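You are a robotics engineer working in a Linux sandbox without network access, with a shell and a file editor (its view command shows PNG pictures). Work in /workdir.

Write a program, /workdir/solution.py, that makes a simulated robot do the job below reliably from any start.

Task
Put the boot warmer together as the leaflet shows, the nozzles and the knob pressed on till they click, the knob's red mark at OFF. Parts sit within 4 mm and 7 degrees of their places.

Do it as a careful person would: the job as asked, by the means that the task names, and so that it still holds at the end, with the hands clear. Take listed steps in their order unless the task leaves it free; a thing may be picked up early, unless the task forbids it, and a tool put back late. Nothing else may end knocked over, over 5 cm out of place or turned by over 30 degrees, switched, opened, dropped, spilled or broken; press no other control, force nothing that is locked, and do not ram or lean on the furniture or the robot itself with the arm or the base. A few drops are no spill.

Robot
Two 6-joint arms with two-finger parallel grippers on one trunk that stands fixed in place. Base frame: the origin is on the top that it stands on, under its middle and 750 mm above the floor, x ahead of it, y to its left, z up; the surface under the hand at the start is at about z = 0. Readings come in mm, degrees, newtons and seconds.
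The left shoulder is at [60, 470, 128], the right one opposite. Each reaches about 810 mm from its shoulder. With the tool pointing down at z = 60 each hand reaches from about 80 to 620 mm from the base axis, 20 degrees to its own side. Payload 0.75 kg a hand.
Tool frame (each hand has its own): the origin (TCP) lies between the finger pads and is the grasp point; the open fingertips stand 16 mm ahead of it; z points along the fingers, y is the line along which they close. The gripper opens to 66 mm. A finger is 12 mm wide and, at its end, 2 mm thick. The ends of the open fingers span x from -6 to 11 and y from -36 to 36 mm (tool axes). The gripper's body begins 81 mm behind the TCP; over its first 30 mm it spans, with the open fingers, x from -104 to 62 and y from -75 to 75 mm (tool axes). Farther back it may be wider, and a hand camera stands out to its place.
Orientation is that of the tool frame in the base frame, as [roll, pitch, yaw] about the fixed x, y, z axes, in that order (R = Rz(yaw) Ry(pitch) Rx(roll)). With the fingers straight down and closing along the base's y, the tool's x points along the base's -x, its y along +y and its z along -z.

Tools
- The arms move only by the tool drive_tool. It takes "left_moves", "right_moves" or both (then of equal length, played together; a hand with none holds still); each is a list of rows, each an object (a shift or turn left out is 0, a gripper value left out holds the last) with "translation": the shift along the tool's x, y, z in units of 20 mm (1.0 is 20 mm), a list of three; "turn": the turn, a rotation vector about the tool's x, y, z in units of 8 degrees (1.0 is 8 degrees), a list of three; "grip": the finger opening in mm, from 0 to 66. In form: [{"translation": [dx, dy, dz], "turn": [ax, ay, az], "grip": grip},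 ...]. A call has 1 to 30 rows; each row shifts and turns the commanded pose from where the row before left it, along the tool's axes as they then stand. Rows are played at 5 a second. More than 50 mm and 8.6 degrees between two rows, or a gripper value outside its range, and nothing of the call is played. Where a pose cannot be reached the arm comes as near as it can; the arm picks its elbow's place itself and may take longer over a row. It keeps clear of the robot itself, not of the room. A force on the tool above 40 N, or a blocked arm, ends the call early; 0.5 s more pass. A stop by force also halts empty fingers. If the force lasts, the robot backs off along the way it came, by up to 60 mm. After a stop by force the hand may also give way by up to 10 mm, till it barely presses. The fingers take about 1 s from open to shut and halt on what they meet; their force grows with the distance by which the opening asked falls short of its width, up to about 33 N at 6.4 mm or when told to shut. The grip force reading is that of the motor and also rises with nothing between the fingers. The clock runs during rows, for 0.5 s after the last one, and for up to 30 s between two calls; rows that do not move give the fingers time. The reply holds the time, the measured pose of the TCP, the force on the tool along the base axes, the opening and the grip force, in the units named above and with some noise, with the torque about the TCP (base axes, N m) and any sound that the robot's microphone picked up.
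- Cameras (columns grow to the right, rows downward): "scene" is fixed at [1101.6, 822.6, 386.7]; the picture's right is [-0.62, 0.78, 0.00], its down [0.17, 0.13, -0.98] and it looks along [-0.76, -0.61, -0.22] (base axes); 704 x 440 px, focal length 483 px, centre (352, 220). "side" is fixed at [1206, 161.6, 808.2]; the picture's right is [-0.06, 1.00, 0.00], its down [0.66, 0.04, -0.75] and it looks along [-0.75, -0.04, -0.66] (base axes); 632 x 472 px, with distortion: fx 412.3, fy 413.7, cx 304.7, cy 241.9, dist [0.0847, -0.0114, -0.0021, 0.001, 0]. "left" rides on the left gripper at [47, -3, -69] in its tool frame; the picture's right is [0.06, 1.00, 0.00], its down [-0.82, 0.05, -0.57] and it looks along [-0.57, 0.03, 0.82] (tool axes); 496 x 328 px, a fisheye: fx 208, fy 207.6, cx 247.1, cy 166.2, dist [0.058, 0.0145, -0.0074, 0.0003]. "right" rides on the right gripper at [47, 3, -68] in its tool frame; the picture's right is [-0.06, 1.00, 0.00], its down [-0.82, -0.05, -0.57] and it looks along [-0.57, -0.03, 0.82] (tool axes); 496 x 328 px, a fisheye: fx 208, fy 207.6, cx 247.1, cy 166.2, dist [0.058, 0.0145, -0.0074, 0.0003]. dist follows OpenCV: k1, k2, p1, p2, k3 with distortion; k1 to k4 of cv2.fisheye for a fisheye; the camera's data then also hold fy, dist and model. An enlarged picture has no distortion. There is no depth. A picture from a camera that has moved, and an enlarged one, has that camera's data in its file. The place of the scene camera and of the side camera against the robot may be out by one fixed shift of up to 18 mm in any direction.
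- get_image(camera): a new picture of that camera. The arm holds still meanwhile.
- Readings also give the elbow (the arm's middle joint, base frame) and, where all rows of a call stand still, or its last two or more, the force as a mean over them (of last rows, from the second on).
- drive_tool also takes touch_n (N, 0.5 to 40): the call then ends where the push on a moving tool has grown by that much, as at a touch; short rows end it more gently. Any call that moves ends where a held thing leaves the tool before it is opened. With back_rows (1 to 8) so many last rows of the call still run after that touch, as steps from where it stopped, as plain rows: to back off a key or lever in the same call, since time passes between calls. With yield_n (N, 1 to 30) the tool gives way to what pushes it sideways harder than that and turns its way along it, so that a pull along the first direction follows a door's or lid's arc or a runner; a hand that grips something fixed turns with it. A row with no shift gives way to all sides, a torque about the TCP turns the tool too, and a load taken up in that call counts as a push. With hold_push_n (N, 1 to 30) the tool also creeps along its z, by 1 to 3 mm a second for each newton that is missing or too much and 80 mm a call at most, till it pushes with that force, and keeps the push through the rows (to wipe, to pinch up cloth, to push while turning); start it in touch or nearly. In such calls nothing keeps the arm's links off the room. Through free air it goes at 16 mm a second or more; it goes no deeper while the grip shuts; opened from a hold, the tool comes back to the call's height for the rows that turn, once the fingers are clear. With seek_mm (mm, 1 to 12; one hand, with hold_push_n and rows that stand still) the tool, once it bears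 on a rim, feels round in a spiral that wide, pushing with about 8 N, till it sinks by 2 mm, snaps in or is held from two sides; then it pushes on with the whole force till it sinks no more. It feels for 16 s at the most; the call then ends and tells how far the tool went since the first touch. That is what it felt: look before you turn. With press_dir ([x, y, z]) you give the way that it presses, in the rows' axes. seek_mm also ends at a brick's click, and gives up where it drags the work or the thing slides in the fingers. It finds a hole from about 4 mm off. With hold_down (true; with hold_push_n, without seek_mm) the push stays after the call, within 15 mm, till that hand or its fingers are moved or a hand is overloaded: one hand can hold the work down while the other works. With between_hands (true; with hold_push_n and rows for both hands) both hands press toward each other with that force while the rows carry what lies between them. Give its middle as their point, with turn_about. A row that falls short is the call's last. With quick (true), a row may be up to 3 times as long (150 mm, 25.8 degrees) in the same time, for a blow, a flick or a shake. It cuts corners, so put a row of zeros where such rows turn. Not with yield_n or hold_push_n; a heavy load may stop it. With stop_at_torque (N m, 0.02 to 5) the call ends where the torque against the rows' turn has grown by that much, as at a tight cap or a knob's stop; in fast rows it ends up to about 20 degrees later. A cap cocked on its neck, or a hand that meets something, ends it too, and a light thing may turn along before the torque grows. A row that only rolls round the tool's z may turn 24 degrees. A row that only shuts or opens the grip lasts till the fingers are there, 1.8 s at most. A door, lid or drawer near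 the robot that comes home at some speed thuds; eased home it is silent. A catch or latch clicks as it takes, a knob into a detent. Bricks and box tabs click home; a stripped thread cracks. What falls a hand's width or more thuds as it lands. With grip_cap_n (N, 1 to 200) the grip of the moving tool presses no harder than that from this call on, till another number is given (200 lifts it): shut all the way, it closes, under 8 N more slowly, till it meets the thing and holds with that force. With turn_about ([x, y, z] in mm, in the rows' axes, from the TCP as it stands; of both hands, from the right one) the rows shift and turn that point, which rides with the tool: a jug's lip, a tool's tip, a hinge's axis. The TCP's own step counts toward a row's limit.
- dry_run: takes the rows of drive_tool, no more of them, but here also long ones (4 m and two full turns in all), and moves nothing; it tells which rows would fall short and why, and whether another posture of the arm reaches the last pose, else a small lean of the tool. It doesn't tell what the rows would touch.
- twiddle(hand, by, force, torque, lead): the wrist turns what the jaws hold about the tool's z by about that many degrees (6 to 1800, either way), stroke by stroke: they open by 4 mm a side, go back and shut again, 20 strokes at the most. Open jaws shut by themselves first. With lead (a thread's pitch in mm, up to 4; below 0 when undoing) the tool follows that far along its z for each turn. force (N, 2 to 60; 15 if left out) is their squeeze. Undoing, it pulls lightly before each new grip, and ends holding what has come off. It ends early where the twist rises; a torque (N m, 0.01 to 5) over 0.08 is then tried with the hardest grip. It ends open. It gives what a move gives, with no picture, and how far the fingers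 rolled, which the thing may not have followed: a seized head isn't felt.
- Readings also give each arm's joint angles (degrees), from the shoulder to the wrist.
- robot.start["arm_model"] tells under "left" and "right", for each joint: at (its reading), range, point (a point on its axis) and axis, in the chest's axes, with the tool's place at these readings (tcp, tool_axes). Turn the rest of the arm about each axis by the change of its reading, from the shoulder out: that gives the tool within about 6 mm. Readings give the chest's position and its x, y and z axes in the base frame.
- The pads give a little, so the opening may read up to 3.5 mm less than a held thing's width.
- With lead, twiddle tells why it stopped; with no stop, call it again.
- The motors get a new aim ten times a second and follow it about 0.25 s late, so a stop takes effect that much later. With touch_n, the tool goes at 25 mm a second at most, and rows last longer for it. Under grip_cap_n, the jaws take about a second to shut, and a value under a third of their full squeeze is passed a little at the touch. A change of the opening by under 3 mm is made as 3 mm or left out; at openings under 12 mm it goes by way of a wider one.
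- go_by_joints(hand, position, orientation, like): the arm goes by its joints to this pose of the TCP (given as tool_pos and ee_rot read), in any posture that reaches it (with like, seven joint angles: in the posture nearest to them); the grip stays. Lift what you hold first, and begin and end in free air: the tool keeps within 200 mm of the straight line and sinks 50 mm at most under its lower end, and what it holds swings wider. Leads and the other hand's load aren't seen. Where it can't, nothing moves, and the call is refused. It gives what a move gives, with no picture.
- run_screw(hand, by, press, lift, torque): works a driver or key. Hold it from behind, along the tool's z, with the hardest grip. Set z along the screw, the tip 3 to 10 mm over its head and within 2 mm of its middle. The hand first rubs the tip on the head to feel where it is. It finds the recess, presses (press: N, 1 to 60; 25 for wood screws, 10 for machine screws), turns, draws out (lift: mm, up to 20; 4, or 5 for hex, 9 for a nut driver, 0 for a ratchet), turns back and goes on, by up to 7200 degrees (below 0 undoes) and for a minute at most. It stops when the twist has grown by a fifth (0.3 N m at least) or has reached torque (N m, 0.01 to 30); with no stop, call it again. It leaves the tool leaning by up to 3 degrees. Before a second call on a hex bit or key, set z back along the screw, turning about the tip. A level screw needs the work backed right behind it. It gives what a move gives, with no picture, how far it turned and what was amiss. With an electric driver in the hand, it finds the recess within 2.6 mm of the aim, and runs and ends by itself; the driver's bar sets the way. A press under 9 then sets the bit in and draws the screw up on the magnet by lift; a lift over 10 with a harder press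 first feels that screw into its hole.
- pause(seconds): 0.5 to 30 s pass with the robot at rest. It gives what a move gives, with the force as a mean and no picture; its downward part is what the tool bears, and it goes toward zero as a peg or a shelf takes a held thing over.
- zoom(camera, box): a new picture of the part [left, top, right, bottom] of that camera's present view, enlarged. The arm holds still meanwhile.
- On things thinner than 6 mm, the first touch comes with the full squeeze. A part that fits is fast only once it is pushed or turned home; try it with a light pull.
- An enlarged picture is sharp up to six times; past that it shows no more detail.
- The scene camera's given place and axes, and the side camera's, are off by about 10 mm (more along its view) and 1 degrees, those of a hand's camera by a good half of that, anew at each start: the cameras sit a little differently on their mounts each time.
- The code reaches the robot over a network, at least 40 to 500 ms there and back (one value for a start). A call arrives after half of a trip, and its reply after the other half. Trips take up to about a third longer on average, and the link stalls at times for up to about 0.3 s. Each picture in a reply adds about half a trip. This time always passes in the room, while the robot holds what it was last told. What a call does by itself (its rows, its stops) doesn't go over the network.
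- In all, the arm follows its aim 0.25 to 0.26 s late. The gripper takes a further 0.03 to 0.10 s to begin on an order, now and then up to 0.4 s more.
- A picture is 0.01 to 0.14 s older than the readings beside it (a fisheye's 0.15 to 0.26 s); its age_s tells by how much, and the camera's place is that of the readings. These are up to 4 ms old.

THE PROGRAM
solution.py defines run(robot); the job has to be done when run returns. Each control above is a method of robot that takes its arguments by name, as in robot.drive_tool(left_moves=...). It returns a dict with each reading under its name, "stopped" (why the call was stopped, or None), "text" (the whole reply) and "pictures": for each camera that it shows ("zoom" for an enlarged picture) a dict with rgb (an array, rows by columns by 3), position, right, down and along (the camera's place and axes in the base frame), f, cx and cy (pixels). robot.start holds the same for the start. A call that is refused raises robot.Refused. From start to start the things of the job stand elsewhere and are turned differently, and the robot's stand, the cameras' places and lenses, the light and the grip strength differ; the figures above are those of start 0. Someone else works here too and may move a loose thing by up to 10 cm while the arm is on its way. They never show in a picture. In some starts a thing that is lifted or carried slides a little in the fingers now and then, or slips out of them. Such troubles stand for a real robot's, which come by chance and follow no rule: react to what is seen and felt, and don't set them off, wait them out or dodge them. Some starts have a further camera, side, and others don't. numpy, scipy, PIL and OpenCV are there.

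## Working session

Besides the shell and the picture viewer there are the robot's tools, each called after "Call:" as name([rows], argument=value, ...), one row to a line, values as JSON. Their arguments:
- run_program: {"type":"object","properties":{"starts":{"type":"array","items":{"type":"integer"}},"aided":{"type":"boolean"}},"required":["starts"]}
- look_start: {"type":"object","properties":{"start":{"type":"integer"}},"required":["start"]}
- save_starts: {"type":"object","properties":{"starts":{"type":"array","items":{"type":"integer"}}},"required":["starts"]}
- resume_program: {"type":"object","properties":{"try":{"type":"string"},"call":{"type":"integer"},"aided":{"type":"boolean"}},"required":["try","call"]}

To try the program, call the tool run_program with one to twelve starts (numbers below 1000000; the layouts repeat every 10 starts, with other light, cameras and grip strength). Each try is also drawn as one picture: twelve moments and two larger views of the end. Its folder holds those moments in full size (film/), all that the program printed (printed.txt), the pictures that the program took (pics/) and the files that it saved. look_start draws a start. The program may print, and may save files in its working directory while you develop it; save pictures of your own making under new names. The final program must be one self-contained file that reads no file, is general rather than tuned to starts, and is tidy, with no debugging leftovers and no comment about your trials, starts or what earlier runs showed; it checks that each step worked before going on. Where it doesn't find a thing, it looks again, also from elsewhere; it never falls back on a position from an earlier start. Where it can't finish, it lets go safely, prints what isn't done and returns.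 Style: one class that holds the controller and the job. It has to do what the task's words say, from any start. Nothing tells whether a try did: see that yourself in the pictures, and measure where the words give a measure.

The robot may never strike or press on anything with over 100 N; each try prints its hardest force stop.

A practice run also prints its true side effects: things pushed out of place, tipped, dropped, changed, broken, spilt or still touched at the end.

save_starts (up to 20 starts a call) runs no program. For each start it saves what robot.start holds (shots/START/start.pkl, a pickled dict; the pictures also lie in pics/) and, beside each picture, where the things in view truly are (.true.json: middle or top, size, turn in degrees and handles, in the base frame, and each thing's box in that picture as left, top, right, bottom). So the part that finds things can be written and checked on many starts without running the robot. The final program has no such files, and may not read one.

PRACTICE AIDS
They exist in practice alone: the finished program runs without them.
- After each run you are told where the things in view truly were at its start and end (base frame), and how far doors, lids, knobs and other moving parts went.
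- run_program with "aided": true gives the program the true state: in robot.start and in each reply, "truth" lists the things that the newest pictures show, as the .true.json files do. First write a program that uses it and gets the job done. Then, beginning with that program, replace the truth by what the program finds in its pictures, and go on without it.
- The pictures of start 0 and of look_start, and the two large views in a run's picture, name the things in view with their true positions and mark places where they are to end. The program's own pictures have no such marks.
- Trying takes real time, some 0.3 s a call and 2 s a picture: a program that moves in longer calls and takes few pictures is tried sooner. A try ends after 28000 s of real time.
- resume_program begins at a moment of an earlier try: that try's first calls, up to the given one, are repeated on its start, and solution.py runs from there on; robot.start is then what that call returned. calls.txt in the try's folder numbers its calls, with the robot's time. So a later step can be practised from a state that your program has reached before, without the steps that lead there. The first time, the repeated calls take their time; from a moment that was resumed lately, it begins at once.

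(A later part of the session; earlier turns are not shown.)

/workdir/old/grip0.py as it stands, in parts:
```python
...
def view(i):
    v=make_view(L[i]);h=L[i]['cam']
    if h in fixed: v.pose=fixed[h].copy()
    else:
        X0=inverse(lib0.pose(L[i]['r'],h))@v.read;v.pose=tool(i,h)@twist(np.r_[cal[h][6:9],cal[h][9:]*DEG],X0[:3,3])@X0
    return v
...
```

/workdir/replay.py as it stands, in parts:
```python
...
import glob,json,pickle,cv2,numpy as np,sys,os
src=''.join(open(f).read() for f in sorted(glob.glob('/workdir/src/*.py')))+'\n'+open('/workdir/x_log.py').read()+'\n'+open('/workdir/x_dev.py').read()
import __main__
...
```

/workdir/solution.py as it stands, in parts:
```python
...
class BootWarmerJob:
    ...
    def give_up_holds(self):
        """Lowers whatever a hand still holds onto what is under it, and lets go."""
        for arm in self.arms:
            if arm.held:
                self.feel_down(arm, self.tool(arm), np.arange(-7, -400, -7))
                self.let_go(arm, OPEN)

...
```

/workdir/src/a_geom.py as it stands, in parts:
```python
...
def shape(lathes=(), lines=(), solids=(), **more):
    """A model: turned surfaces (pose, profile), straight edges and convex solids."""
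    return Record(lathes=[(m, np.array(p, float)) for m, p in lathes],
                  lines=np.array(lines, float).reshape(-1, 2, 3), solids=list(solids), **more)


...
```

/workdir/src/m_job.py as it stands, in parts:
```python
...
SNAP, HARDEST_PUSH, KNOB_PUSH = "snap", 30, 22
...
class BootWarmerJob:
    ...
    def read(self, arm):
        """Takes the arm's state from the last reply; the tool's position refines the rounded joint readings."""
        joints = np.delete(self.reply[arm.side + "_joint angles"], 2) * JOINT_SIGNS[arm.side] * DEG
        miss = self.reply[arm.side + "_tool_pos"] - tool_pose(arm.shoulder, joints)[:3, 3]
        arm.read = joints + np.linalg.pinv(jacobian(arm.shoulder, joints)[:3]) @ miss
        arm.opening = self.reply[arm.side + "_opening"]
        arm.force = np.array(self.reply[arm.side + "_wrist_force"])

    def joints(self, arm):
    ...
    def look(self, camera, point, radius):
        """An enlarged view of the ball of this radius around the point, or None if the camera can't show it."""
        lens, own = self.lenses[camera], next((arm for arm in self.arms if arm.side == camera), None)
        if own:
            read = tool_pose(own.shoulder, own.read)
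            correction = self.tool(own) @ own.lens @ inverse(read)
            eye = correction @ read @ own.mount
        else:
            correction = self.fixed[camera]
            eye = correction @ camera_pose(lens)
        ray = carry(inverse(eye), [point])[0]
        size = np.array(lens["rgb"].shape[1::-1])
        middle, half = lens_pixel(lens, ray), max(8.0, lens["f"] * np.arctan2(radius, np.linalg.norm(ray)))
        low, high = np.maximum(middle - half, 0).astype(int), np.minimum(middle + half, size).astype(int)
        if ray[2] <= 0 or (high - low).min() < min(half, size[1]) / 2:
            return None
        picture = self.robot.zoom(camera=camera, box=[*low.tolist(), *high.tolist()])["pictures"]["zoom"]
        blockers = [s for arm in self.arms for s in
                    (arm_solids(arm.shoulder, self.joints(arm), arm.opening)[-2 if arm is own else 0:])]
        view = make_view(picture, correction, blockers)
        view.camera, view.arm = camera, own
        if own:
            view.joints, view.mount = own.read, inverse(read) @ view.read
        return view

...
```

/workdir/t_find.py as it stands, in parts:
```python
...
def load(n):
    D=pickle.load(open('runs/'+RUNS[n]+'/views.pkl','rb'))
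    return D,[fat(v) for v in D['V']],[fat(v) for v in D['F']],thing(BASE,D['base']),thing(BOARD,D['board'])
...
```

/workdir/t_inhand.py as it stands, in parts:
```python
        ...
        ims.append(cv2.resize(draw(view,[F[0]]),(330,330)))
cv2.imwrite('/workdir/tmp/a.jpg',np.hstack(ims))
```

```bash
cd /workdir && python3 - <<'E'
def sub(p,old,new):
    s=open(p).read();assert s.count(old)>=1,(p,old);open(p,'w').write(s.replace(old,new))
sub('src/m_job.py','''        arm.force = np.array(self.reply[arm.side + "_wrist_force"])\n''','')
sub('src/m_job.py','view.camera, view.arm = camera, own','view.arm = own')
sub('x_dev.py','a.force','np.array(self.reply[a.side+"_wrist_force"])')
E
grep -n "\.camera\b\|\.force\b" x*.py stock.py replay.py | head; python3 finalize.py
cp solution.py old/final_v27.py
```

```text
x3.py:13:        print(a,arm.read[1]/DEG,arm.force,t.get('centre'),t.get('tilt'),[k for k in r if 'left' in k][:3] if a==30 else '')
stock.py:31:        v=M.make_view(p,corr,bl);v.camera=kw['camera'];v.arm=own
once: ['__init__', 'run']
unused joints {'self'}
unused skin {'self'}
unused expected_pose {'self'}
attrs never read set()
undefined set()
self attrs undefined set()
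2217 lines
```

Call:
run_program(starts=[100,101,102,103,104])

```text
start 100: the program ran to its end; ended at 1078 s after 500 calls; force stops 0; side effects: none; picture: runs/029_start100/film.png
truly, at the start (base frame, mm): long air tube middle [169.0, -210.0, 83.0], turned -155.0 degrees; short air tube middle [291.0, -51.0, 62.0], turned 45.0 degrees; short air tube middle [546.0, 204.0, 62.0], turned 45.0 degrees; long air tube middle [569.0, 270.0, 92.0], turned -6.0 degrees; boot nozzle middle [318.0, -248.0, 25.0], turned 130.0 degrees; mitten nozzle middle [393.0, -178.0, 18.0], turned 8.0 degrees; mitten nozzle middle [620.0, 133.0, 28.0], turned 47.0 degrees; boot nozzle middle [655.0, 202.0, 43.0], turned 45.0 degrees; timer knob middle [358.0, 217.0, 10.0], turned 33.0 degrees; empty cider bottle middle [85.0, 792.0, 200.0], turned -45.0 degrees; empty drink can middle [148.0, 912.0, 111.0], turned -23.0 degrees; boot warmer base middle [442.0, 53.0, 46.0], turned 45.0 degrees; warmer parts board middle [421.0, 74.0, 15.0], turned 45.0 degrees; yellow t-shirt middle [555.0, 599.0, 34.0], its own corners (two of the hem, then the upper outer ends) [[581.0, 663.0, 1.0], [578.0, 593.0, 1.0], [470.0, 528.0, 1.0], [510.0, 619.0, 1.0]], the middle of its top edge [529.0, 601.0, 64.0], 17% lying open; empty drink can middle [141.0, 1018.0, 111.0], turned -67.0 degrees; boot warmer leaflet middle [156.0, 240.0, 133.0], turned 42.0 degrees
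truly, at the end (base frame, mm): long air tube middle [353.0, 6.0, 140.0], turned 80.0 degrees; short air tube middle [444.0, 96.0, 110.0], turned -19.0 degrees; short air tube middle [399.0, 51.0, 110.0], turned 11.0 degrees; long air tube middle [489.0, 140.0, 140.0], turned -40.0 degrees; boot nozzle middle [353.0, 6.0, 236.0], turned -121.0 degrees; mitten nozzle middle [399.0, 51.0, 179.0], turned -98.0 degrees; mitten nozzle middle [444.0, 96.0, 179.0], turned 100.0 degrees; boot nozzle middle [489.0, 140.0, 236.0], turned 61.0 degrees; timer knob middle [468.0, 26.0, 67.0], turned 45.0 degrees; yellow t-shirt middle [555.0, 599.0, 34.0], its own corners (two of the hem, then the upper outer ends) [[581.0, 663.0, 1.0], [578.0, 593.0, 1.0], [470.0, 528.0, 1.0], [510.0, 619.0, 1.0]], the middle of its top edge [529.0, 601.0, 64.0], 17% lying open
done: the boot warmer is put together

start 101: the program ran to its end; ended at 1237 s after 537 calls; force stops 0; side effects: none; picture: runs/029_start101/film.png
truly, at the start (base frame, mm): long air tube middle [163.0, -242.0, 18.0], turned -40.0 degrees; short air tube middle [330.0, 175.0, 53.0], turned -139.0 degrees; short air tube middle [528.0, 231.0, 62.0], turned 97.0 degrees; long air tube middle [595.0, 253.0, 92.0], turned 45.0 degrees; boot nozzle middle [208.0, -277.0, 25.0], turned 51.0 degrees; mitten nozzle middle [233.0, -9.0, 28.0], turned -49.0 degrees; mitten nozzle middle [601.0, 148.0, 46.0], turned 45.0 degrees; boot nozzle middle [655.0, 202.0, 43.0], turned 45.0 degrees; timer knob middle [418.0, 253.0, 10.0], turned 67.0 degrees; empty cider bottle middle [85.0, 792.0, 200.0], turned -45.0 degrees; empty drink can middle [148.0, 912.0, 111.0], turned -23.0 degrees; boot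 warmer base middle [442.0, 53.0, 46.0], turned 45.0 degrees; warmer parts board middle [421.0, 74.0, 15.0], turned 45.0 degrees; empty drink can middle [141.0, 1018.0, 111.0], turned -67.0 degrees; yellow t-shirt middle [555.0, 599.0, 34.0], its own corners (two of the hem, then the upper outer ends) [[581.0, 663.0, 1.0], [578.0, 593.0, 1.0], [470.0, 528.0, 1.0], [510.0, 619.0, 1.0]], the middle of its top edge [529.0, 601.0, 64.0], 17% lying open; boot warmer leaflet middle [191.0, 264.0, 133.0], turned 37.0 degrees
truly, at the end (base frame, mm): long air tube middle [354.0, 5.0, 140.0], turned 132.0 degrees; short air tube middle [445.0, 95.0, 110.0], turned -143.0 degrees; short air tube middle [400.0, 50.0, 110.0], turned 123.0 degrees; long air tube middle [490.0, 140.0, 140.0], turned -80.0 degrees; boot nozzle middle [354.0, 5.0, 236.0], turned 9.0 degrees; mitten nozzle middle [400.0, 50.0, 179.0], turned -178.0 degrees; mitten nozzle middle [445.0, 95.0, 180.0], turned -29.0 degrees; boot nozzle middle [490.0, 140.0, 236.0], turned 31.0 degrees; timer knob middle [469.0, 26.0, 67.0], turned 46.0 degrees; boot warmer leaflet middle [191.0, 264.0, 133.0], turned 37.0 degrees; yellow t-shirt middle [555.0, 599.0, 34.0], its own corners (two of the hem, then the upper outer ends) [[581.0, 663.0, 1.0], [578.0, 593.0, 1.0], [470.0, 528.0, 1.0], [510.0, 619.0, 1.0]], the middle of its top edge [529.0, 601.0, 64.0], 17% lying open
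done: the boot warmer is put together

start 102: the program ran to its end; ended at 1090 s after 486 calls; force stops 0; side effects: none; picture: runs/029_start102/film.png
truly, at the start (base frame, mm): long air tube middle [315.0, -159.0, 92.0], turned -117.0 degrees; short air tube middle [347.0, -104.0, 62.0], turned 11.0 degrees; short air tube middle [546.0, 204.0, 62.0], turned 45.0 degrees; long air tube middle [593.0, 32.0, 83.0], turned -73.0 degrees; boot nozzle middle [293.0, -257.0, 25.0], turned -90.0 degrees; mitten nozzle middle [413.0, -138.0, 20.0], turned 7.0 degrees; mitten nozzle middle [601.0, 148.0, 46.0], turned 45.0 degrees; boot nozzle middle [655.0, 202.0, 43.0], turned 45.0 degrees; timer knob middle [360.0, 214.0, 10.0], turned -73.0 degrees; boot warmer leaflet middle [225.0, 284.0, 133.0], turned 47.0 degrees; boot warmer base middle [442.0, 53.0, 46.0], turned 45.0 degrees; warmer parts board middle [421.0, 74.0, 15.0], turned 45.0 degrees
truly, at the end (base frame, mm): long air tube middle [490.0, 141.0, 140.0], turned -177.0 degrees; short air tube middle [445.0, 96.0, 110.0], turned 28.0 degrees; short air tube middle [400.0, 50.0, 110.0], turned 126.0 degrees; long air tube middle [355.0, 5.0, 140.0], turned -78.0 degrees; boot nozzle middle [355.0, 5.0, 236.0], turned -127.0 degrees; mitten nozzle middle [400.0, 50.0, 179.0], turned -176.0 degrees; mitten nozzle middle [445.0, 96.0, 179.0], turned 0.0 degrees; boot nozzle middle [490.0, 141.0, 236.0], turned 31.0 degrees; timer knob middle [469.0, 26.0, 67.0], turned 45.0 degrees; boot warmer leaflet middle [225.0, 284.0, 133.0], turned 47.0 degrees; yellow t-shirt middle [555.0, 599.0, 34.0], its own corners (two of the hem, then the upper outer ends) [[581.0, 663.0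, 1.0], [578.0, 593.0, 1.0], [470.0, 528.0, 1.0], [510.0, 619.0, 1.0]], the middle of its top edge [529.0, 601.0, 64.0], 17% lying open
done: the boot warmer is put together

start 103: the program ran to its end; ended at 1200 s after 527 calls; force stops 0; side effects: none; picture: runs/029_start103/film.png
truly, at the start (base frame, mm): long air tube middle [157.0, -204.0, 18.0], turned 143.0 degrees; short air tube middle [263.0, 55.0, 62.0], turned 157.0 degrees; short air tube middle [584.0, 35.0, 53.0], turned -81.0 degrees; long air tube middle [682.0, 134.0, 83.0], turned -64.0 degrees; boot nozzle middle [229.0, -238.0, 25.0], turned 176.0 degrees; mitten nozzle middle [360.0, -108.0, 28.0], turned 117.0 degrees; mitten nozzle middle [545.0, 206.0, 46.0], turned -156.0 degrees; boot nozzle middle [744.0, 189.0, 25.0], turned -45.0 degrees; timer knob middle [490.0, 246.0, 19.0], turned 10.0 degrees; boot warmer leaflet middle [177.0, 235.0, 133.0], turned 30.0 degrees; boot warmer base middle [442.0, 53.0, 46.0], turned 45.0 degrees; warmer parts board middle [421.0, 74.0, 15.0], turned 45.0 degrees
truly, at the end (base frame, mm): long air tube middle [354.0, 6.0, 140.0], turned -91.0 degrees; short air tube middle [444.0, 96.0, 110.0], turned -178.0 degrees; short air tube middle [400.0, 51.0, 110.0], turned -108.0 degrees; long air tube middle [489.0, 141.0, 140.0], turned -126.0 degrees; boot nozzle middle [355.0, 6.0, 236.0], turned 113.0 degrees; mitten nozzle middle [400.0, 51.0, 179.0], turned -115.0 degrees; mitten nozzle middle [444.0, 96.0, 179.0], turned -121.0 degrees; boot nozzle middle [489.0, 141.0, 236.0], turned 82.0 degrees; timer knob middle [469.0, 27.0, 67.0], turned 45.0 degrees; yellow t-shirt middle [555.0, 599.0, 34.0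], its own corners (two of the hem, then the upper outer ends) [[581.0, 663.0, 1.0], [578.0, 594.0, 1.0], [470.0, 528.0, 1.0], [510.0, 620.0, 1.0]], the middle of its top edge [529.0, 602.0, 63.0], 17% lying open; boot warmer leaflet middle [178.0, 234.0, 133.0], turned 30.0 degrees
done: the boot warmer is put together

start 104: the program ran to its end; ended at 1052 s after 509 calls; force stops 0; side effects: none; picture: runs/029_start104/film.png
truly, at the start (base frame, mm): long air tube middle [150.0, -169.0, 83.0], turned 164.0 degrees; short air tube middle [542.0, -11.0, 53.0], turned -128.0 degrees; short air tube middle [546.0, 204.0, 62.0], turned 45.0 degrees; long air tube middle [650.0, 84.0, 83.0], turned -105.0 degrees; boot nozzle middle [390.0, -230.0, 25.0], turned 151.0 degrees; mitten nozzle middle [272.0, -27.0, 28.0], turned 26.0 degrees; mitten nozzle middle [601.0, 148.0, 46.0], turned 45.0 degrees; boot nozzle middle [655.0, 202.0, 43.0], turned 45.0 degrees; timer knob middle [414.0, 271.0, 10.0], turned -94.0 degrees; boot warmer leaflet middle [184.0, 241.0, 133.0], turned 45.0 degrees; boot warmer base middle [442.0, 53.0, 46.0], turned 45.0 degrees; warmer parts board middle [421.0, 74.0, 15.0], turned 45.0 degrees
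truly, at the end (base frame, mm): long air tube middle [354.0, 6.0, 140.0], turned 39.0 degrees; short air tube middle [445.0, 97.0, 110.0], turned -140.0 degrees; short air tube middle [399.0, 52.0, 110.0], turned 108.0 degrees; long air tube middle [489.0, 141.0, 140.0], turned -180.0 degrees; boot nozzle middle [354.0, 6.0, 236.0], turned 53.0 degrees; mitten nozzle middle [399.0, 52.0, 179.0], turned -154.0 degrees; mitten nozzle middle [445.0, 97.0, 179.0], turned 6.0 degrees; boot nozzle middle [489.0, 141.0, 236.0], turned 60.0 degrees; timer knob middle [468.0, 27.0, 67.0], turned 45.0 degrees; yellow t-shirt middle [555.0, 599.0, 34.0], its own corners (two of the hem, then the upper outer ends) [[581.0, 663.0, 1.0], [578.0, 593.0, 1.0], [470.0, 528.0, 1.0], [510.0, 619.0, 1.0]], the middle of its top edge [529.0, 601.0, 64.0], 17% lying open; boot warmer leaflet middle [184.0, 241.0, 133.0], turned 45.0 degrees
done: the boot warmer is put together
```

View /workdir/runs/029_start103/film.png

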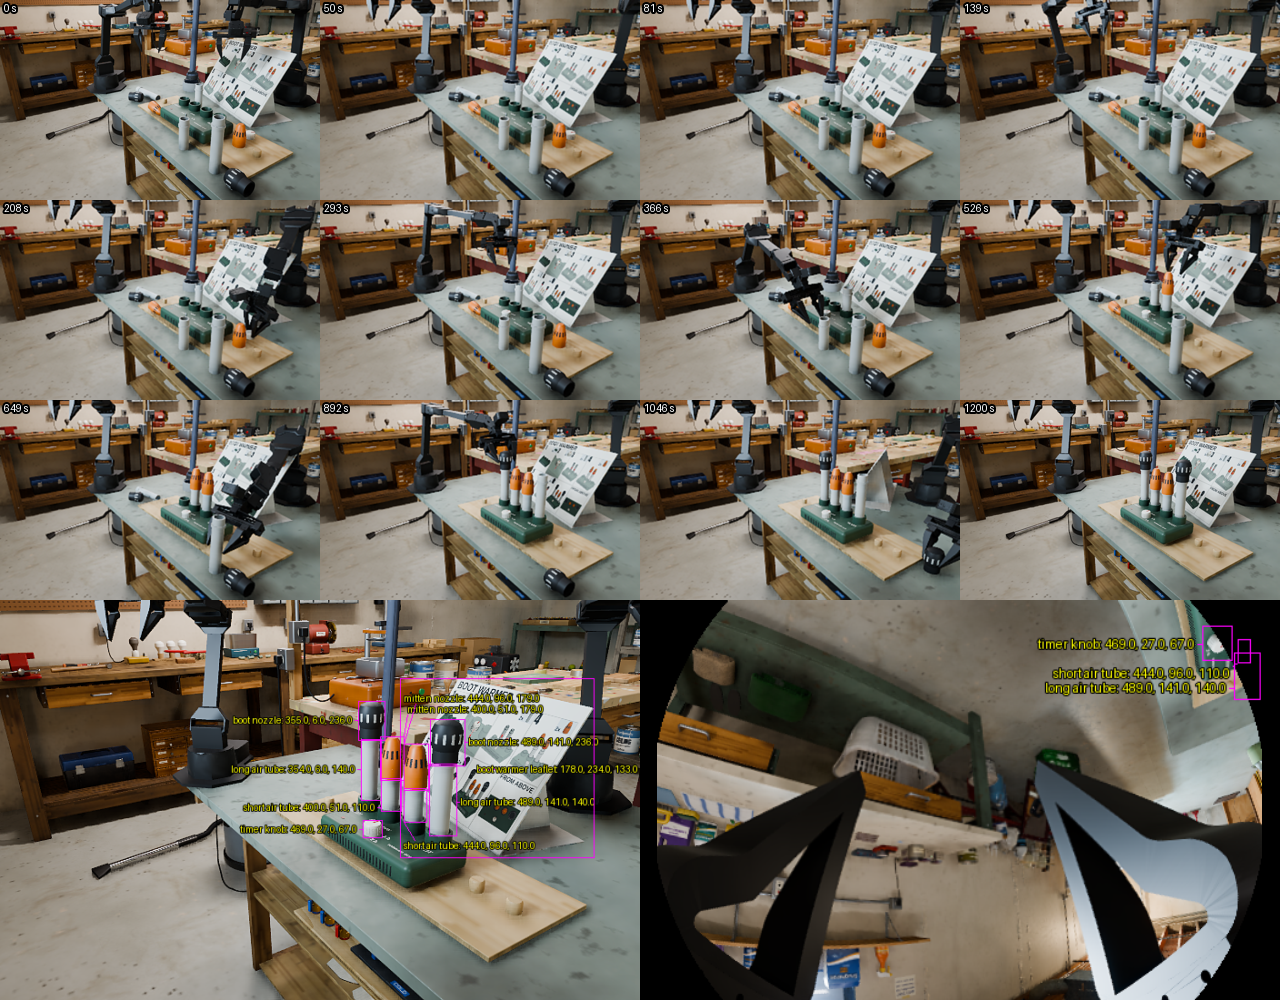

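```bash
cd /workdir; ls runs/029_start103/film
```

```text
00_0s.png
01_50s.png
02_81s.png
03_139s.png
04_208s.png
05_293s.png
06_366s.png
07_526s.png
08_649s.png
09_892s.png
10_1046s.png
11_1200s.png
```

Call:
run_program(starts=[105,106,107,108,109])

```text
start 105: the program ran to its end; ended at 1272 s after 570 calls; force stops 0; side effects: none; picture: runs/030_start105/film.png
truly, at the start (base frame, mm): long air tube middle [204.0, -120.0, 92.0], turned 143.0 degrees; short air tube middle [338.0, 142.0, 62.0], turned -20.0 degrees; short air tube middle [733.0, 172.0, 53.0], turned -87.0 degrees; long air tube middle [567.0, 234.0, 92.0], turned 53.0 degrees; boot nozzle middle [240.0, -242.0, 25.0], turned -81.0 degrees; mitten nozzle middle [340.0, -104.0, 28.0], turned -37.0 degrees; mitten nozzle middle [604.0, 36.0, 19.0], turned -153.0 degrees; boot nozzle middle [655.0, 202.0, 43.0], turned 45.0 degrees; timer knob middle [443.0, 200.0, 19.0], turned -53.0 degrees; boot warmer leaflet middle [185.0, 269.0, 133.0], turned 36.0 degrees; boot warmer base middle [442.0, 53.0, 46.0], turned 45.0 degrees; warmer parts board middle [421.0, 74.0, 15.0], turned 45.0 degrees
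truly, at the end (base frame, mm): long air tube middle [355.0, 5.0, 140.0], turned 38.0 degrees; short air tube middle [445.0, 96.0, 110.0], turned 5.0 degrees; short air tube middle [400.0, 50.0, 110.0], turned -72.0 degrees; long air tube middle [490.0, 141.0, 140.0], turned 58.0 degrees; boot nozzle middle [355.0, 6.0, 236.0], turned -86.0 degrees; mitten nozzle middle [400.0, 50.0, 179.0], turned -125.0 degrees; mitten nozzle middle [445.0, 96.0, 179.0], turned 105.0 degrees; boot nozzle middle [490.0, 141.0, 236.0], turned 41.0 degrees; timer knob middle [469.0, 26.0, 67.0], turned 44.0 degrees; boot warmer leaflet middle [181.0, 268.0, 133.0], turned 36.0 degrees; yellow t-shirt middle [555.0, 599.0, 34.0], its own corners (two of the hem, then the upper outer ends) [[581.0, 663.0, 1.0], [578.0, 594.0, 1.0], [470.0, 528.0, 1.0], [510.0, 620.0, 1.0]], the middle of its top edge [529.0, 602.0, 64.0], 17% lying open
done: the boot warmer is put together

start 106: the program ran to its end; ended at 1382 s after 643 calls; force stops 0; side effects: none; picture: runs/030_start106/film.png
truly, at the start (base frame, mm): long air tube middle [262.0, -271.0, 83.0], turned -26.0 degrees; short air tube middle [193.0, -2.0, 62.0], turned -162.0 degrees; short air tube middle [546.0, 204.0, 62.0], turned 45.0 degrees; long air tube middle [585.0, 154.0, 92.0], turned 58.0 degrees; boot nozzle middle [276.0, -180.0, 34.0], turned 108.0 degrees; mitten nozzle middle [411.0, -181.0, 19.0], turned -43.0 degrees; mitten nozzle middle [667.0, 112.0, 18.0], turned 58.0 degrees; boot nozzle middle [710.0, 148.0, 24.0], turned -17.0 degrees; timer knob middle [440.0, 209.0, 19.0], turned -104.0 degrees; boot warmer leaflet middle [216.0, 279.0, 133.0], turned 45.0 degrees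; boot warmer base middle [442.0, 53.0, 46.0], turned 45.0 degrees; warmer parts board middle [421.0, 74.0, 15.0], turned 45.0 degrees
truly, at the end (base frame, mm): long air tube middle [355.0, 5.0, 140.0], turned -121.0 degrees; short air tube middle [444.0, 96.0, 110.0], turned 124.0 degrees; short air tube middle [399.0, 51.0, 110.0], turned 107.0 degrees; long air tube middle [490.0, 141.0, 140.0], turned -58.0 degrees; boot nozzle middle [355.0, 5.0, 236.0], turned -109.0 degrees; mitten nozzle middle [399.0, 51.0, 179.0], turned -176.0 degrees; mitten nozzle middle [444.0, 96.0, 179.0], turned 134.0 degrees; boot nozzle middle [490.0, 141.0, 236.0], turned 30.0 degrees; timer knob middle [469.0, 26.0, 67.0], turned 45.0 degrees; boot warmer leaflet middle [211.0, 277.0, 133.0], turned 45.0 degrees; yellow t-shirt middle [555.0, 599.0, 34.0], its own corners (two of the hem, then the upper outer ends) [[581.0, 663.0, 1.0], [578.0, 594.0, 1.0], [470.0, 528.0, 1.0], [510.0, 620.0, 1.0]], the middle of its top edge [529.0, 602.0, 64.0], 17% lying open
setback: the knob is no longer where it was
done: the boot warmer is put together

start 107: the simulator could not run this start; take another

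start 108: the program ran to its end; ended at 1166 s after 543 calls; force stops 0; side effects: none; picture: runs/030_start108/film.png
truly, at the start (base frame, mm): long air tube middle [221.0, -249.0, 83.0], turned -109.0 degrees; short air tube middle [276.0, 160.0, 18.0], turned -132.0 degrees; short air tube middle [546.0, 204.0, 62.0], turned 45.0 degrees; long air tube middle [595.0, 253.0, 92.0], turned 45.0 degrees; boot nozzle middle [160.0, -173.0, 24.0], turned -134.0 degrees; mitten nozzle middle [356.0, -132.0, 28.0], turned 25.0 degrees; mitten nozzle middle [601.0, 148.0, 46.0], turned 45.0 degrees; boot nozzle middle [655.0, 202.0, 43.0], turned 45.0 degrees; timer knob middle [383.0, 251.0, 10.0], turned -123.0 degrees; boot warmer leaflet middle [150.0, 260.0, 133.0], turned 35.0 degrees; boot warmer base middle [442.0, 53.0, 46.0], turned 45.0 degrees; warmer parts board middle [421.0, 74.0, 15.0], turned 45.0 degrees
truly, at the end (base frame, mm): long air tube middle [355.0, 5.0, 140.0], turned 146.0 degrees; short air tube middle [400.0, 50.0, 110.0], turned 77.0 degrees; short air tube middle [444.0, 96.0, 110.0], turned -21.0 degrees; long air tube middle [490.0, 142.0, 140.0], turned -81.0 degrees; boot nozzle middle [355.0, 5.0, 236.0], turned -77.0 degrees; mitten nozzle middle [400.0, 50.0, 179.0], turned -177.0 degrees; mitten nozzle middle [444.0, 96.0, 179.0], turned -20.0 degrees; boot nozzle middle [490.0, 142.0, 236.0], turned 61.0 degrees; timer knob middle [469.0, 26.0, 67.0], turned 45.0 degrees; yellow t-shirt middle [555.0, 599.0, 34.0], its own corners (two of the hem, then the upper outer ends) [[581.0, 663.0, 1.0], [578.0, 593.0, 1.0], [470.0, 528.0, 1.0], [510.0, 619.0, 1.0]], the middle of its top edge [529.0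, 601.0, 64.0], 17% lying open; boot warmer leaflet middle [150.0, 260.0, 133.0], turned 35.0 degrees
done: the boot warmer is put together

start 109: the program ran to its end; ended at 1252 s after 558 calls; force stops 0; side effects: none; picture: runs/030_start109/film.png
truly, at the start (base frame, mm): long air tube middle [265.0, -275.0, 83.0], turned -46.0 degrees; short air tube middle [308.0, 148.0, 53.0], turned -84.0 degrees; short air tube middle [561.0, 238.0, 62.0], turned -161.0 degrees; long air tube middle [677.0, 115.0, 83.0], turned -143.0 degrees; boot nozzle middle [236.0, -136.0, 34.0], turned 164.0 degrees; mitten nozzle middle [398.0, -138.0, 19.0], turned -13.0 degrees; mitten nozzle middle [601.0, 148.0, 46.0], turned 45.0 degrees; boot nozzle middle [655.0, 202.0, 43.0], turned 45.0 degrees; timer knob middle [426.0, 287.0, 10.0], turned 47.0 degrees; boot warmer leaflet middle [144.0, 257.0, 133.0], turned 43.0 degrees; boot warmer base middle [442.0, 53.0, 46.0], turned 45.0 degrees; warmer parts board middle [421.0, 74.0, 15.0], turned 45.0 degrees
truly, at the end (base frame, mm): long air tube middle [354.0, 5.0, 140.0], turned -140.0 degrees; short air tube middle [445.0, 96.0, 110.0], turned -78.0 degrees; short air tube middle [400.0, 50.0, 110.0], turned -96.0 degrees; long air tube middle [489.0, 141.0, 140.0], turned 143.0 degrees; boot nozzle middle [490.0, 141.0, 236.0], turned 77.0 degrees; mitten nozzle middle [400.0, 50.0, 180.0], turned -152.0 degrees; mitten nozzle middle [445.0, 96.0, 179.0], turned 21.0 degrees; boot nozzle middle [355.0, 5.0, 236.0], turned 41.0 degrees; timer knob middle [469.0, 26.0, 67.0], turned 45.0 degrees; yellow t-shirt middle [555.0, 599.0, 34.0], its own corners (two of the hem, then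 the upper outer ends) [[581.0, 663.0, 1.0], [578.0, 593.0, 1.0], [470.0, 528.0, 1.0], [510.0, 619.0, 1.0]], the middle of its top edge [529.0, 601.0, 64.0], 17% lying open; boot warmer leaflet middle [141.0, 256.0, 133.0], turned 43.0 degrees
done: the boot warmer is put together
```

Call:
run_program(starts=[117,127,110,111,113,116])

```text
start 117: the simulator could not run this start; take another

start 127: the simulator could not run this start; take another

start 110: the program ran to its end; ended at 1106 s after 510 calls; force stops 0; side effects: none; picture: runs/031_start110/film.png
truly, at the start (base frame, mm): long air tube middle [169.0, -210.0, 83.0], turned -155.0 degrees; short air tube middle [291.0, -51.0, 62.0], turned 45.0 degrees; short air tube middle [546.0, 204.0, 62.0], turned 45.0 degrees; long air tube middle [569.0, 270.0, 92.0], turned -6.0 degrees; boot nozzle middle [318.0, -248.0, 25.0], turned 130.0 degrees; mitten nozzle middle [393.0, -178.0, 18.0], turned 8.0 degrees; mitten nozzle middle [620.0, 133.0, 28.0], turned 47.0 degrees; boot nozzle middle [655.0, 202.0, 43.0], turned 45.0 degrees; timer knob middle [358.0, 217.0, 10.0], turned 33.0 degrees; empty cider bottle middle [85.0, 792.0, 200.0], turned -45.0 degrees; boot warmer base middle [442.0, 53.0, 46.0], turned 45.0 degrees; empty drink can middle [148.0, 912.0, 111.0], turned -23.0 degrees; warmer parts board middle [421.0, 74.0, 15.0], turned 45.0 degrees; yellow t-shirt middle [555.0, 599.0, 34.0], its own corners (two of the hem, then the upper outer ends) [[581.0, 663.0, 1.0], [578.0, 593.0, 1.0], [470.0, 528.0, 1.0], [510.0, 619.0, 1.0]], the middle of its top edge [529.0, 601.0, 64.0], 17% lying open; empty drink can middle [141.0, 1018.0,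 111.0], turned -67.0 degrees; boot warmer leaflet middle [156.0, 240.0, 133.0], turned 42.0 degrees
truly, at the end (base frame, mm): long air tube middle [354.0, 5.0, 140.0], turned 80.0 degrees; short air tube middle [444.0, 96.0, 110.0], turned -20.0 degrees; short air tube middle [399.0, 49.0, 110.0], turned 10.0 degrees; long air tube middle [489.0, 140.0, 140.0], turned -39.0 degrees; boot nozzle middle [354.0, 5.0, 236.0], turned -126.0 degrees; mitten nozzle middle [399.0, 49.0, 179.0], turned -93.0 degrees; mitten nozzle middle [444.0, 96.0, 179.0], turned 112.0 degrees; boot nozzle middle [489.0, 140.0, 236.0], turned 69.0 degrees; timer knob middle [469.0, 26.0, 67.0], turned 45.0 degrees; yellow t-shirt middle [555.0, 599.0, 34.0], its own corners (two of the hem, then the upper outer ends) [[581.0, 663.0, 1.0], [578.0, 593.0, 1.0], [470.0, 528.0, 1.0], [510.0, 619.0, 1.0]], the middle of its top edge [529.0, 601.0, 64.0], 17% lying open; boot warmer leaflet middle [156.0, 240.0, 133.0], turned 42.0 degrees
setback: the boot nozzle is no longer where it was
done: the boot warmer is put together

start 111: the program ran to its end; ended at 1272 s after 509 calls; force stops 0; side effects: none; picture: runs/031_start111/film.png
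truly, at the start (base frame, mm): long air tube middle [163.0, -242.0, 18.0], turned -40.0 degrees; short air tube middle [330.0, 175.0, 53.0], turned -139.0 degrees; short air tube middle [528.0, 231.0, 62.0], turned 97.0 degrees; long air tube middle [595.0, 253.0, 92.0], turned 45.0 degrees; boot nozzle middle [208.0, -276.0, 25.0], turned 51.0 degrees; mitten nozzle middle [233.0, -9.0, 28.0], turned -49.0 degrees; mitten nozzle middle [601.0, 149.0, 46.0], turned 45.0 degrees; boot nozzle middle [655.0, 202.0, 43.0], turned 45.0 degrees; timer knob middle [418.0, 253.0, 10.0], turned 67.0 degrees; boot warmer leaflet middle [191.0, 264.0, 133.0], turned 37.0 degrees; boot warmer base middle [442.0, 53.0, 46.0], turned 45.0 degrees; warmer parts board middle [421.0, 74.0, 15.0], turned 45.0 degrees
truly, at the end (base frame, mm): long air tube middle [354.0, 6.0, 140.0], turned 101.0 degrees; short air tube middle [444.0, 95.0, 110.0], turned -143.0 degrees; short air tube middle [400.0, 50.0, 110.0], turned 112.0 degrees; long air tube middle [491.0, 141.0, 140.0], turned -80.0 degrees; boot nozzle middle [354.0, 6.0, 236.0], turned 10.0 degrees; mitten nozzle middle [400.0, 50.0, 179.0], turned -177.0 degrees; mitten nozzle middle [444.0, 96.0, 180.0], turned -30.0 degrees; boot nozzle middle [491.0, 141.0, 236.0], turned 30.0 degrees; timer knob middle [469.0, 26.0, 67.0], turned 46.0 degrees; boot warmer leaflet middle [191.0, 264.0, 133.0], turned 37.0 degrees; yellow t-shirt middle [555.0, 599.0, 34.0], its own corners (two of the hem, then the upper outer ends) [[581.0, 663.0, 1.0], [578.0, 594.0, 1.0], [470.0, 528.0, 1.0], [510.0, 620.0, 1.0]], the middle of its top edge [529.0, 602.0, 64.0], 17% lying open
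done: the boot warmer is put together

start 113: the program ran to its end; ended at 1216 s after 578 calls; force stops 0; side effects: none; picture: runs/031_start113/film.png
truly, at the start (base frame, mm): long air tube middle [157.0, -204.0, 18.0], turned 143.0 degrees; short air tube middle [263.0, 55.0, 62.0], turned 156.0 degrees; short air tube middle [584.0, 34.0, 53.0], turned -81.0 degrees; long air tube middle [682.0, 134.0, 83.0], turned -64.0 degrees; boot nozzle middle [229.0, -238.0, 25.0], turned 176.0 degrees; mitten nozzle middle [360.0, -108.0, 28.0], turned 117.0 degrees; mitten nozzle middle [545.0, 206.0, 46.0], turned -156.0 degrees; boot nozzle middle [744.0, 189.0, 25.0], turned -45.0 degrees; timer knob middle [490.0, 245.0, 19.0], turned 10.0 degrees; boot warmer leaflet middle [178.0, 235.0, 133.0], turned 30.0 degrees; boot warmer base middle [442.0, 53.0, 46.0], turned 45.0 degrees; warmer parts board middle [421.0, 74.0, 15.0], turned 45.0 degrees
truly, at the end (base frame, mm): long air tube middle [354.0, 5.0, 140.0], turned -72.0 degrees; short air tube middle [445.0, 96.0, 110.0], turned -176.0 degrees; short air tube middle [400.0, 50.0, 110.0], turned -108.0 degrees; long air tube middle [489.0, 140.0, 140.0], turned -129.0 degrees; boot nozzle middle [355.0, 5.0, 236.0], turned 105.0 degrees; mitten nozzle middle [400.0, 51.0, 179.0], turned -105.0 degrees; mitten nozzle middle [445.0, 96.0, 179.0], turned -130.0 degrees; boot nozzle middle [489.0, 140.0, 236.0], turned 75.0 degrees; timer knob middle [469.0, 26.0, 67.0], turned 43.0 degrees; yellow t-shirt middle [555.0, 599.0, 34.0], its own corners (two of the hem, then the upper outer ends) [[581.0, 663.0, 1.0], [578.0, 593.0, 1.0], [470.0, 528.0, 1.0], [510.0, 619.0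, 1.0]], the middle of its top edge [529.0, 602.0, 63.0], 17% lying open; boot warmer leaflet middle [174.0, 233.0, 133.0], turned 29.0 degrees
done: the boot warmer is put together

start 116: the program ran to its end; ended at 3567 s after 965 calls; force stops 0; side effects: bd nozzle3 on the floor; picture: runs/031_start116/film.png
truly, at the start (base frame, mm): long air tube middle [262.0, -271.0, 83.0], turned -26.0 degrees; short air tube middle [193.0, -2.0, 62.0], turned -162.0 degrees; short air tube middle [546.0, 204.0, 62.0], turned 45.0 degrees; long air tube middle [585.0, 154.0, 92.0], turned 58.0 degrees; boot nozzle middle [276.0, -180.0, 34.0], turned 108.0 degrees; mitten nozzle middle [411.0, -181.0, 19.0], turned -43.0 degrees; mitten nozzle middle [667.0, 112.0, 18.0], turned 58.0 degrees; boot nozzle middle [710.0, 148.0, 24.0], turned -17.0 degrees; timer knob middle [440.0, 209.0, 19.0], turned -104.0 degrees; empty cider bottle middle [85.0, 792.0, 200.0], turned -45.0 degrees; boot warmer base middle [442.0, 53.0, 46.0], turned 45.0 degrees; empty drink can middle [148.0, 912.0, 111.0], turned -23.0 degrees; warmer parts board middle [421.0, 74.0, 15.0], turned 45.0 degrees; yellow t-shirt middle [555.0, 599.0, 34.0], its own corners (two of the hem, then the upper outer ends) [[581.0, 663.0, 1.0], [578.0, 594.0, 1.0], [470.0, 528.0, 1.0], [510.0, 620.0, 1.0]], the middle of its top edge [529.0, 602.0, 64.0], 17% lying open; empty drink can middle [141.0, 1018.0, 111.0], turned -67.0 degrees; boot warmer leaflet middle [216.0, 279.0, 133.0], turned 45.0 degrees
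truly, at the end (base frame, mm): long air tube middle [177.0, -309.0, 83.0], turned -5.0 degrees; short air tube middle [444.0, 96.0, 110.0], turned 123.0 degrees; short air tube middle [399.0, 50.0, 110.0], turned 105.0 degrees; long air tube middle [634.0, 340.0, 83.0], turned 78.0 degrees; boot nozzle middle [-1.0, -132.0, 34.0], turned -6.0 degrees; mitten nozzle middle [399.0, 51.0, 179.0], turned -105.0 degrees; mitten nozzle middle [1202.0, -235.0, -731.0], turned 134.0 degrees; boot nozzle middle [412.0, 282.0, 25.0], turned 69.0 degrees; timer knob middle [468.0, 27.0, 67.0], turned 46.0 degrees; yellow t-shirt middle [555.0, 599.0, 34.0], its own corners (two of the hem, then the upper outer ends) [[581.0, 663.0, 1.0], [578.0, 594.0, 1.0], [470.0, 528.0, 1.0], [510.0, 620.0, 1.0]], the middle of its top edge [529.0, 602.0, 64.0], 17% lying open
setback: the mitten nozzle is no longer where it was
setback: a mitten nozzle was not found
setback: a mitten nozzle was not found
setback: a mitten nozzle was not found
setback: a mitten nozzle was not found
setback: a mitten nozzle was not found
setback: a mitten nozzle was not found
setback: a mitten nozzle was not found
setback: a mitten nozzle was not found
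setback: the leaflet is not back in its place
setback: the leaflet is not back in its place
setback: the leaflet is not back in its place
setback: the leaflet is not back in its place
not done: the leaflet or a hand is not back in its place; a mitten nozzle is not put on; a long tube is not put on; a long tube is not put on; a boot nozzle is not put on; a boot nozzle is not put on
```

```bash
cd /workdir
cat > ends.py <<'E'
import sys,glob,cv2,numpy as np
ims=[]
for pat in sys.argv[1:]:
    for d in sorted(glob.glob('/workdir/runs/'+pat+'*')):
        f=sorted(glob.glob(d+'/film/*.png'))
        if not f: continue
        i=cv2.imread(f[-1])[:, 150:650];i=cv2.resize(i,(400,int(400*i.shape[0]/i.shape[1])),interpolation=cv2.INTER_AREA)
        cv2.putText(i,d.split('start')[1],(4,22),0,0.8,(0,255,255),2);ims.append(i)
while len(ims)%4: ims.append(ims[0]*0)
cv2.imwrite('/workdir/tmp/a.jpg',np.vstack([np.hstack(ims[k:k+4]) for k in range(0,len(ims),4)]))
E
python3 ends.py 029 030 031
```

```text
(no output)
```

View /workdir/tmp/a.jpg

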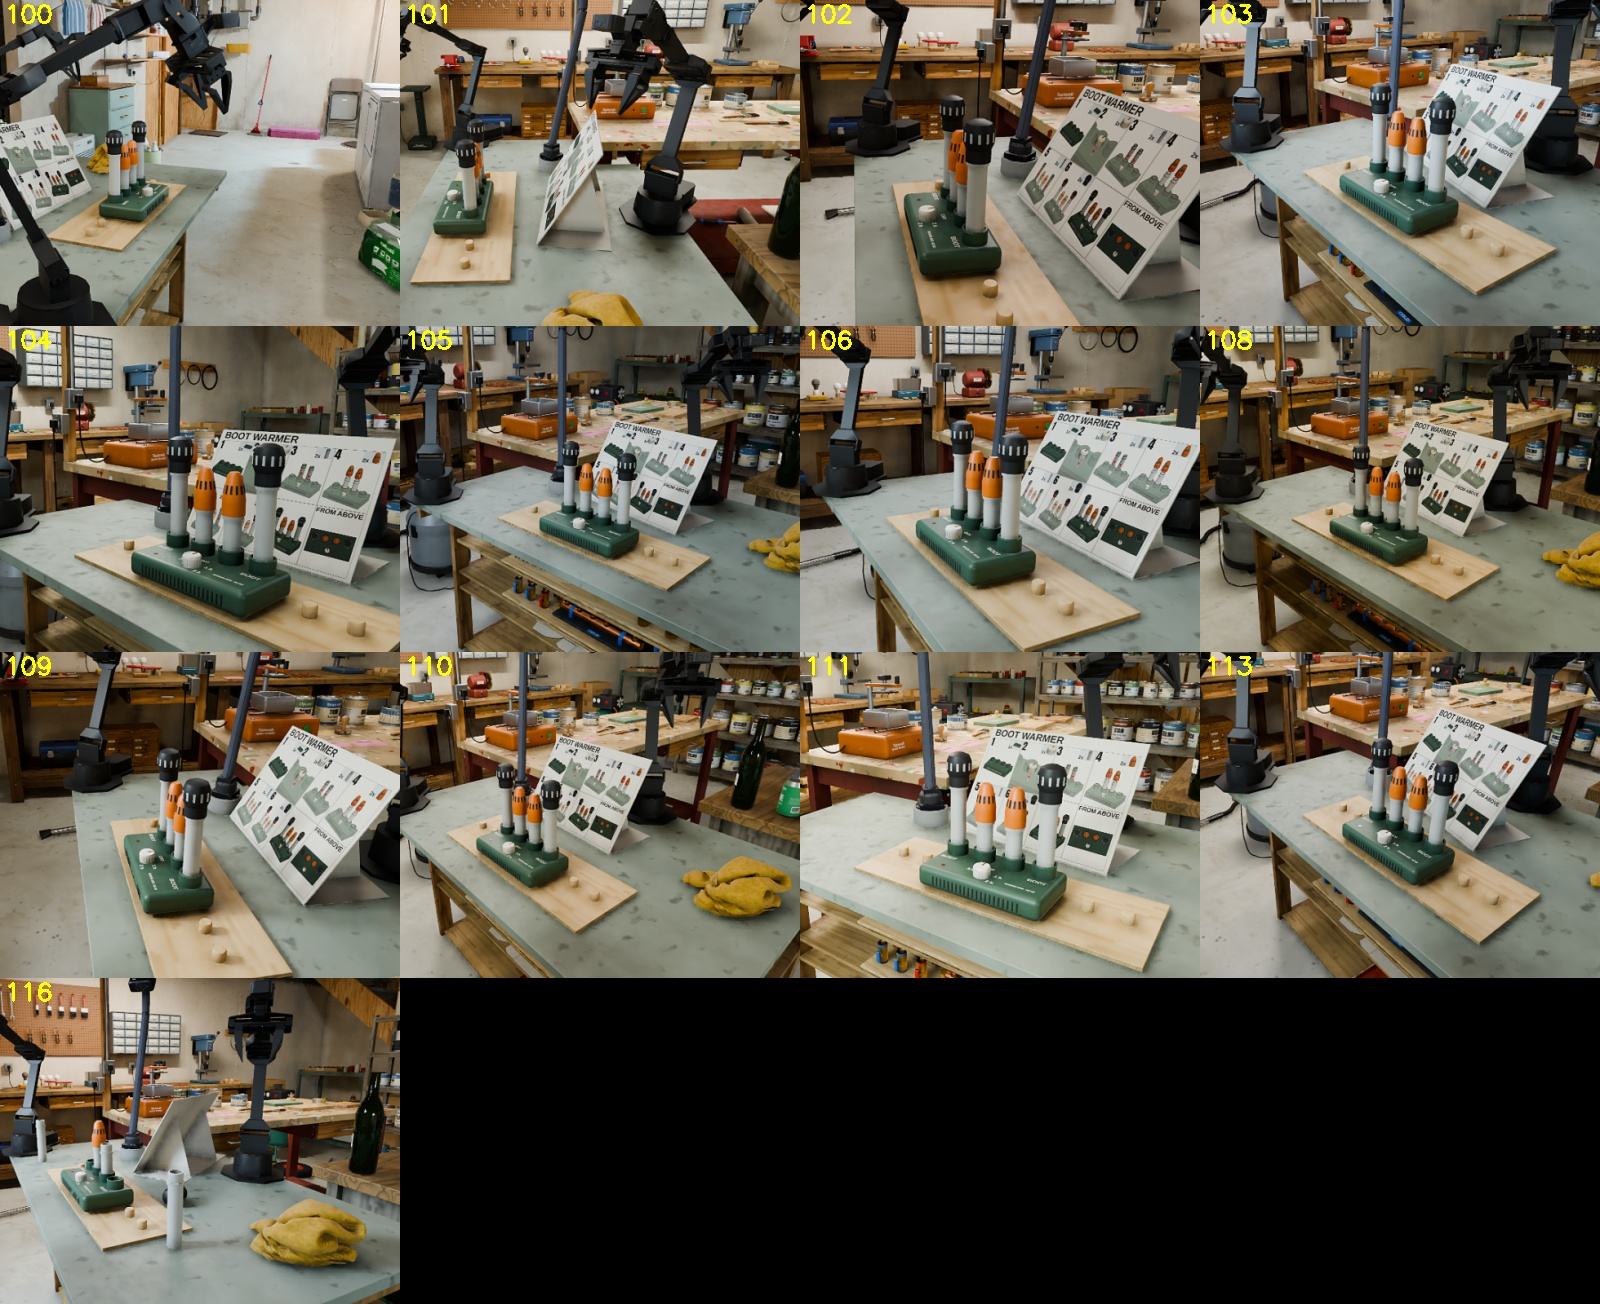

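```bash
cd /workdir; ls runs/031_start116/film; ls runs/031_start116/pics/*.png | wc -l; cmp solution.py old/final_v27.py && echo same; python3 - <<'E'
import glob,json
L=open('/workdir/runs/031_start116/calls.txt').read().split('\n')
z=[l for l in L if 'zoom' in l]
fs=sorted(glob.glob('/workdir/runs/031_start116/pics/*_zoom.png'),key=lambda f:int(f.split('/')[-1].split('_')[0]))
print(len(z),len(fs))
for l,f in list(zip(z,fs))[60:135]:
    p=json.load(open(f[:-3]+'json'));print(l.split()[0],l.split()[1],f.split('/')[-1][:3],[round(x) for x in p['position']],end=' | ')
E
```

```text
00_0s.png
01_60s.png
02_126s.png
03_306s.png
04_491s.png
05_765s.png
06_1048s.png
07_1357s.png
08_1683s.png
09_2326s.png
10_2897s.png
11_3567s.png
305
same
301 301
255 613.4 295 [1586, 134, 856] | 269 637.0 309 [1308, 516, 376] | 273 652.1 314 [507, 315, 126] | 286 677.5 327 [513, 279, 126] | 291 700.5 333 [317, 52, 164] | 292 701.3 334 [1308, 516, 376] | 293 701.8 335 [1586, 134, 856] | 300 711.8 342 [317, 52, 164] | 301 712.5 343 [1308, 516, 376] | 302 713.2 344 [1586, 134, 856] | 316 738.0 359 [1308, 516, 376] | 321 758.0 364 [411, -224, 141] | 338 789.4 382 [384, -154, 146] | 342 807.8 387 [404, -40, 194] | 343 808.5 388 [1308, 516, 376] | 344 809.0 389 [1586, 134, 856] | 351 818.9 396 [404, -39, 192] | 352 819.6 397 [1308, 516, 376] | 353 820.1 398 [1586, 134, 856] | 375 855.1 421 [1308, 516, 376] | 387 905.1 434 [1308, 516, 376] | 388 905.5 435 [1586, 134, 856] | 391 925.4 438 [494, 202, 207] | 407 955.3 455 [516, 188, 210] | 409 962.4 457 [558, 352, 188] | 418 977.9 466 [530, 354, 210] | 421 991.6 469 [648, 228, 117] | 431 1011.4 480 [637, 246, 118] | 434 1023.3 483 [360, 284, 134] | 443 1038.8 492 [357, 282, 159] | 445 1048.5 494 [586, 175, 76] | 448 1057.7 498 [1308, 516, 376] | 449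 1058.2 499 [1308, 516, 376] | 450 1058.5 500 [1586, 134, 856] | 451 1059.0 501 [1586, 134, 856] | 454 1069.2 504 [574, 257, 408] | 457 1078.5 507 [321, 72, 361] | 458 1083.5 508 [1308, 516, 376] | 459 1083.8 509 [1308, 516, 376] | 460 1084.2 510 [1308, 516, 376] | 461 1084.6 511 [1308, 516, 376] | 462 1085.1 512 [1586, 134, 856] | 463 1085.5 513 [1586, 134, 856] | 464 1085.8 514 [1586, 134, 856] | 465 1086.2 515 [1586, 134, 856] | 469 1116.2 520 [235, -144, 413] | 473 1131.7 524 [519, 526, 389] | 477 1148.6 528 [375, 233, 405] | 482 1193.6 534 [41, -222, 372] | 487 1215.6 539 [60, 74, 378] | 490 1226.0 542 [320, 463, 362] | 492 1230.8 544 [472, 567, 295] | 496 1272.5 549 [105, -105, 396] | 499 1283.7 552 [449, -120, 401] | 504 1304.6 557 [474, 225, 407] | 506 1309.2 559 [524, 394, 401] | 509 1319.6 562 [193, 554, 354] | 512 1358.8 566 [1308, 516, 376] | 513 1359.2 567 [1308, 516, 376] | 514 1359.6 568 [1586, 134, 856] | 515 1360.0 569 [1586, 134, 856] | 518 1370.1 572 [525, 229, 427] | 520 1376.6 574 [263, 117, 383] | 521 1381.6 575 [1308, 516, 376] | 522 1382.0 576 [1308, 516, 376] | 523 1382.4 577 [1308, 516, 376] | 524 1382.8 578 [1308, 516, 376] | 525 1383.2 579 [1586, 134, 856] | 526 1383.6 580 [1586, 134, 856] | 527 1383.9 581 [1586, 134, 856] | 528 1384.3 582 [1586, 134, 856] | 532 1413.1 586 [260, -162, 403] | 536 1427.5 590 [583, 482, 331] | 539 1438.8 594 [364, 155, 417] | 544 1481.2 599 [37, -271, 368] | 
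```

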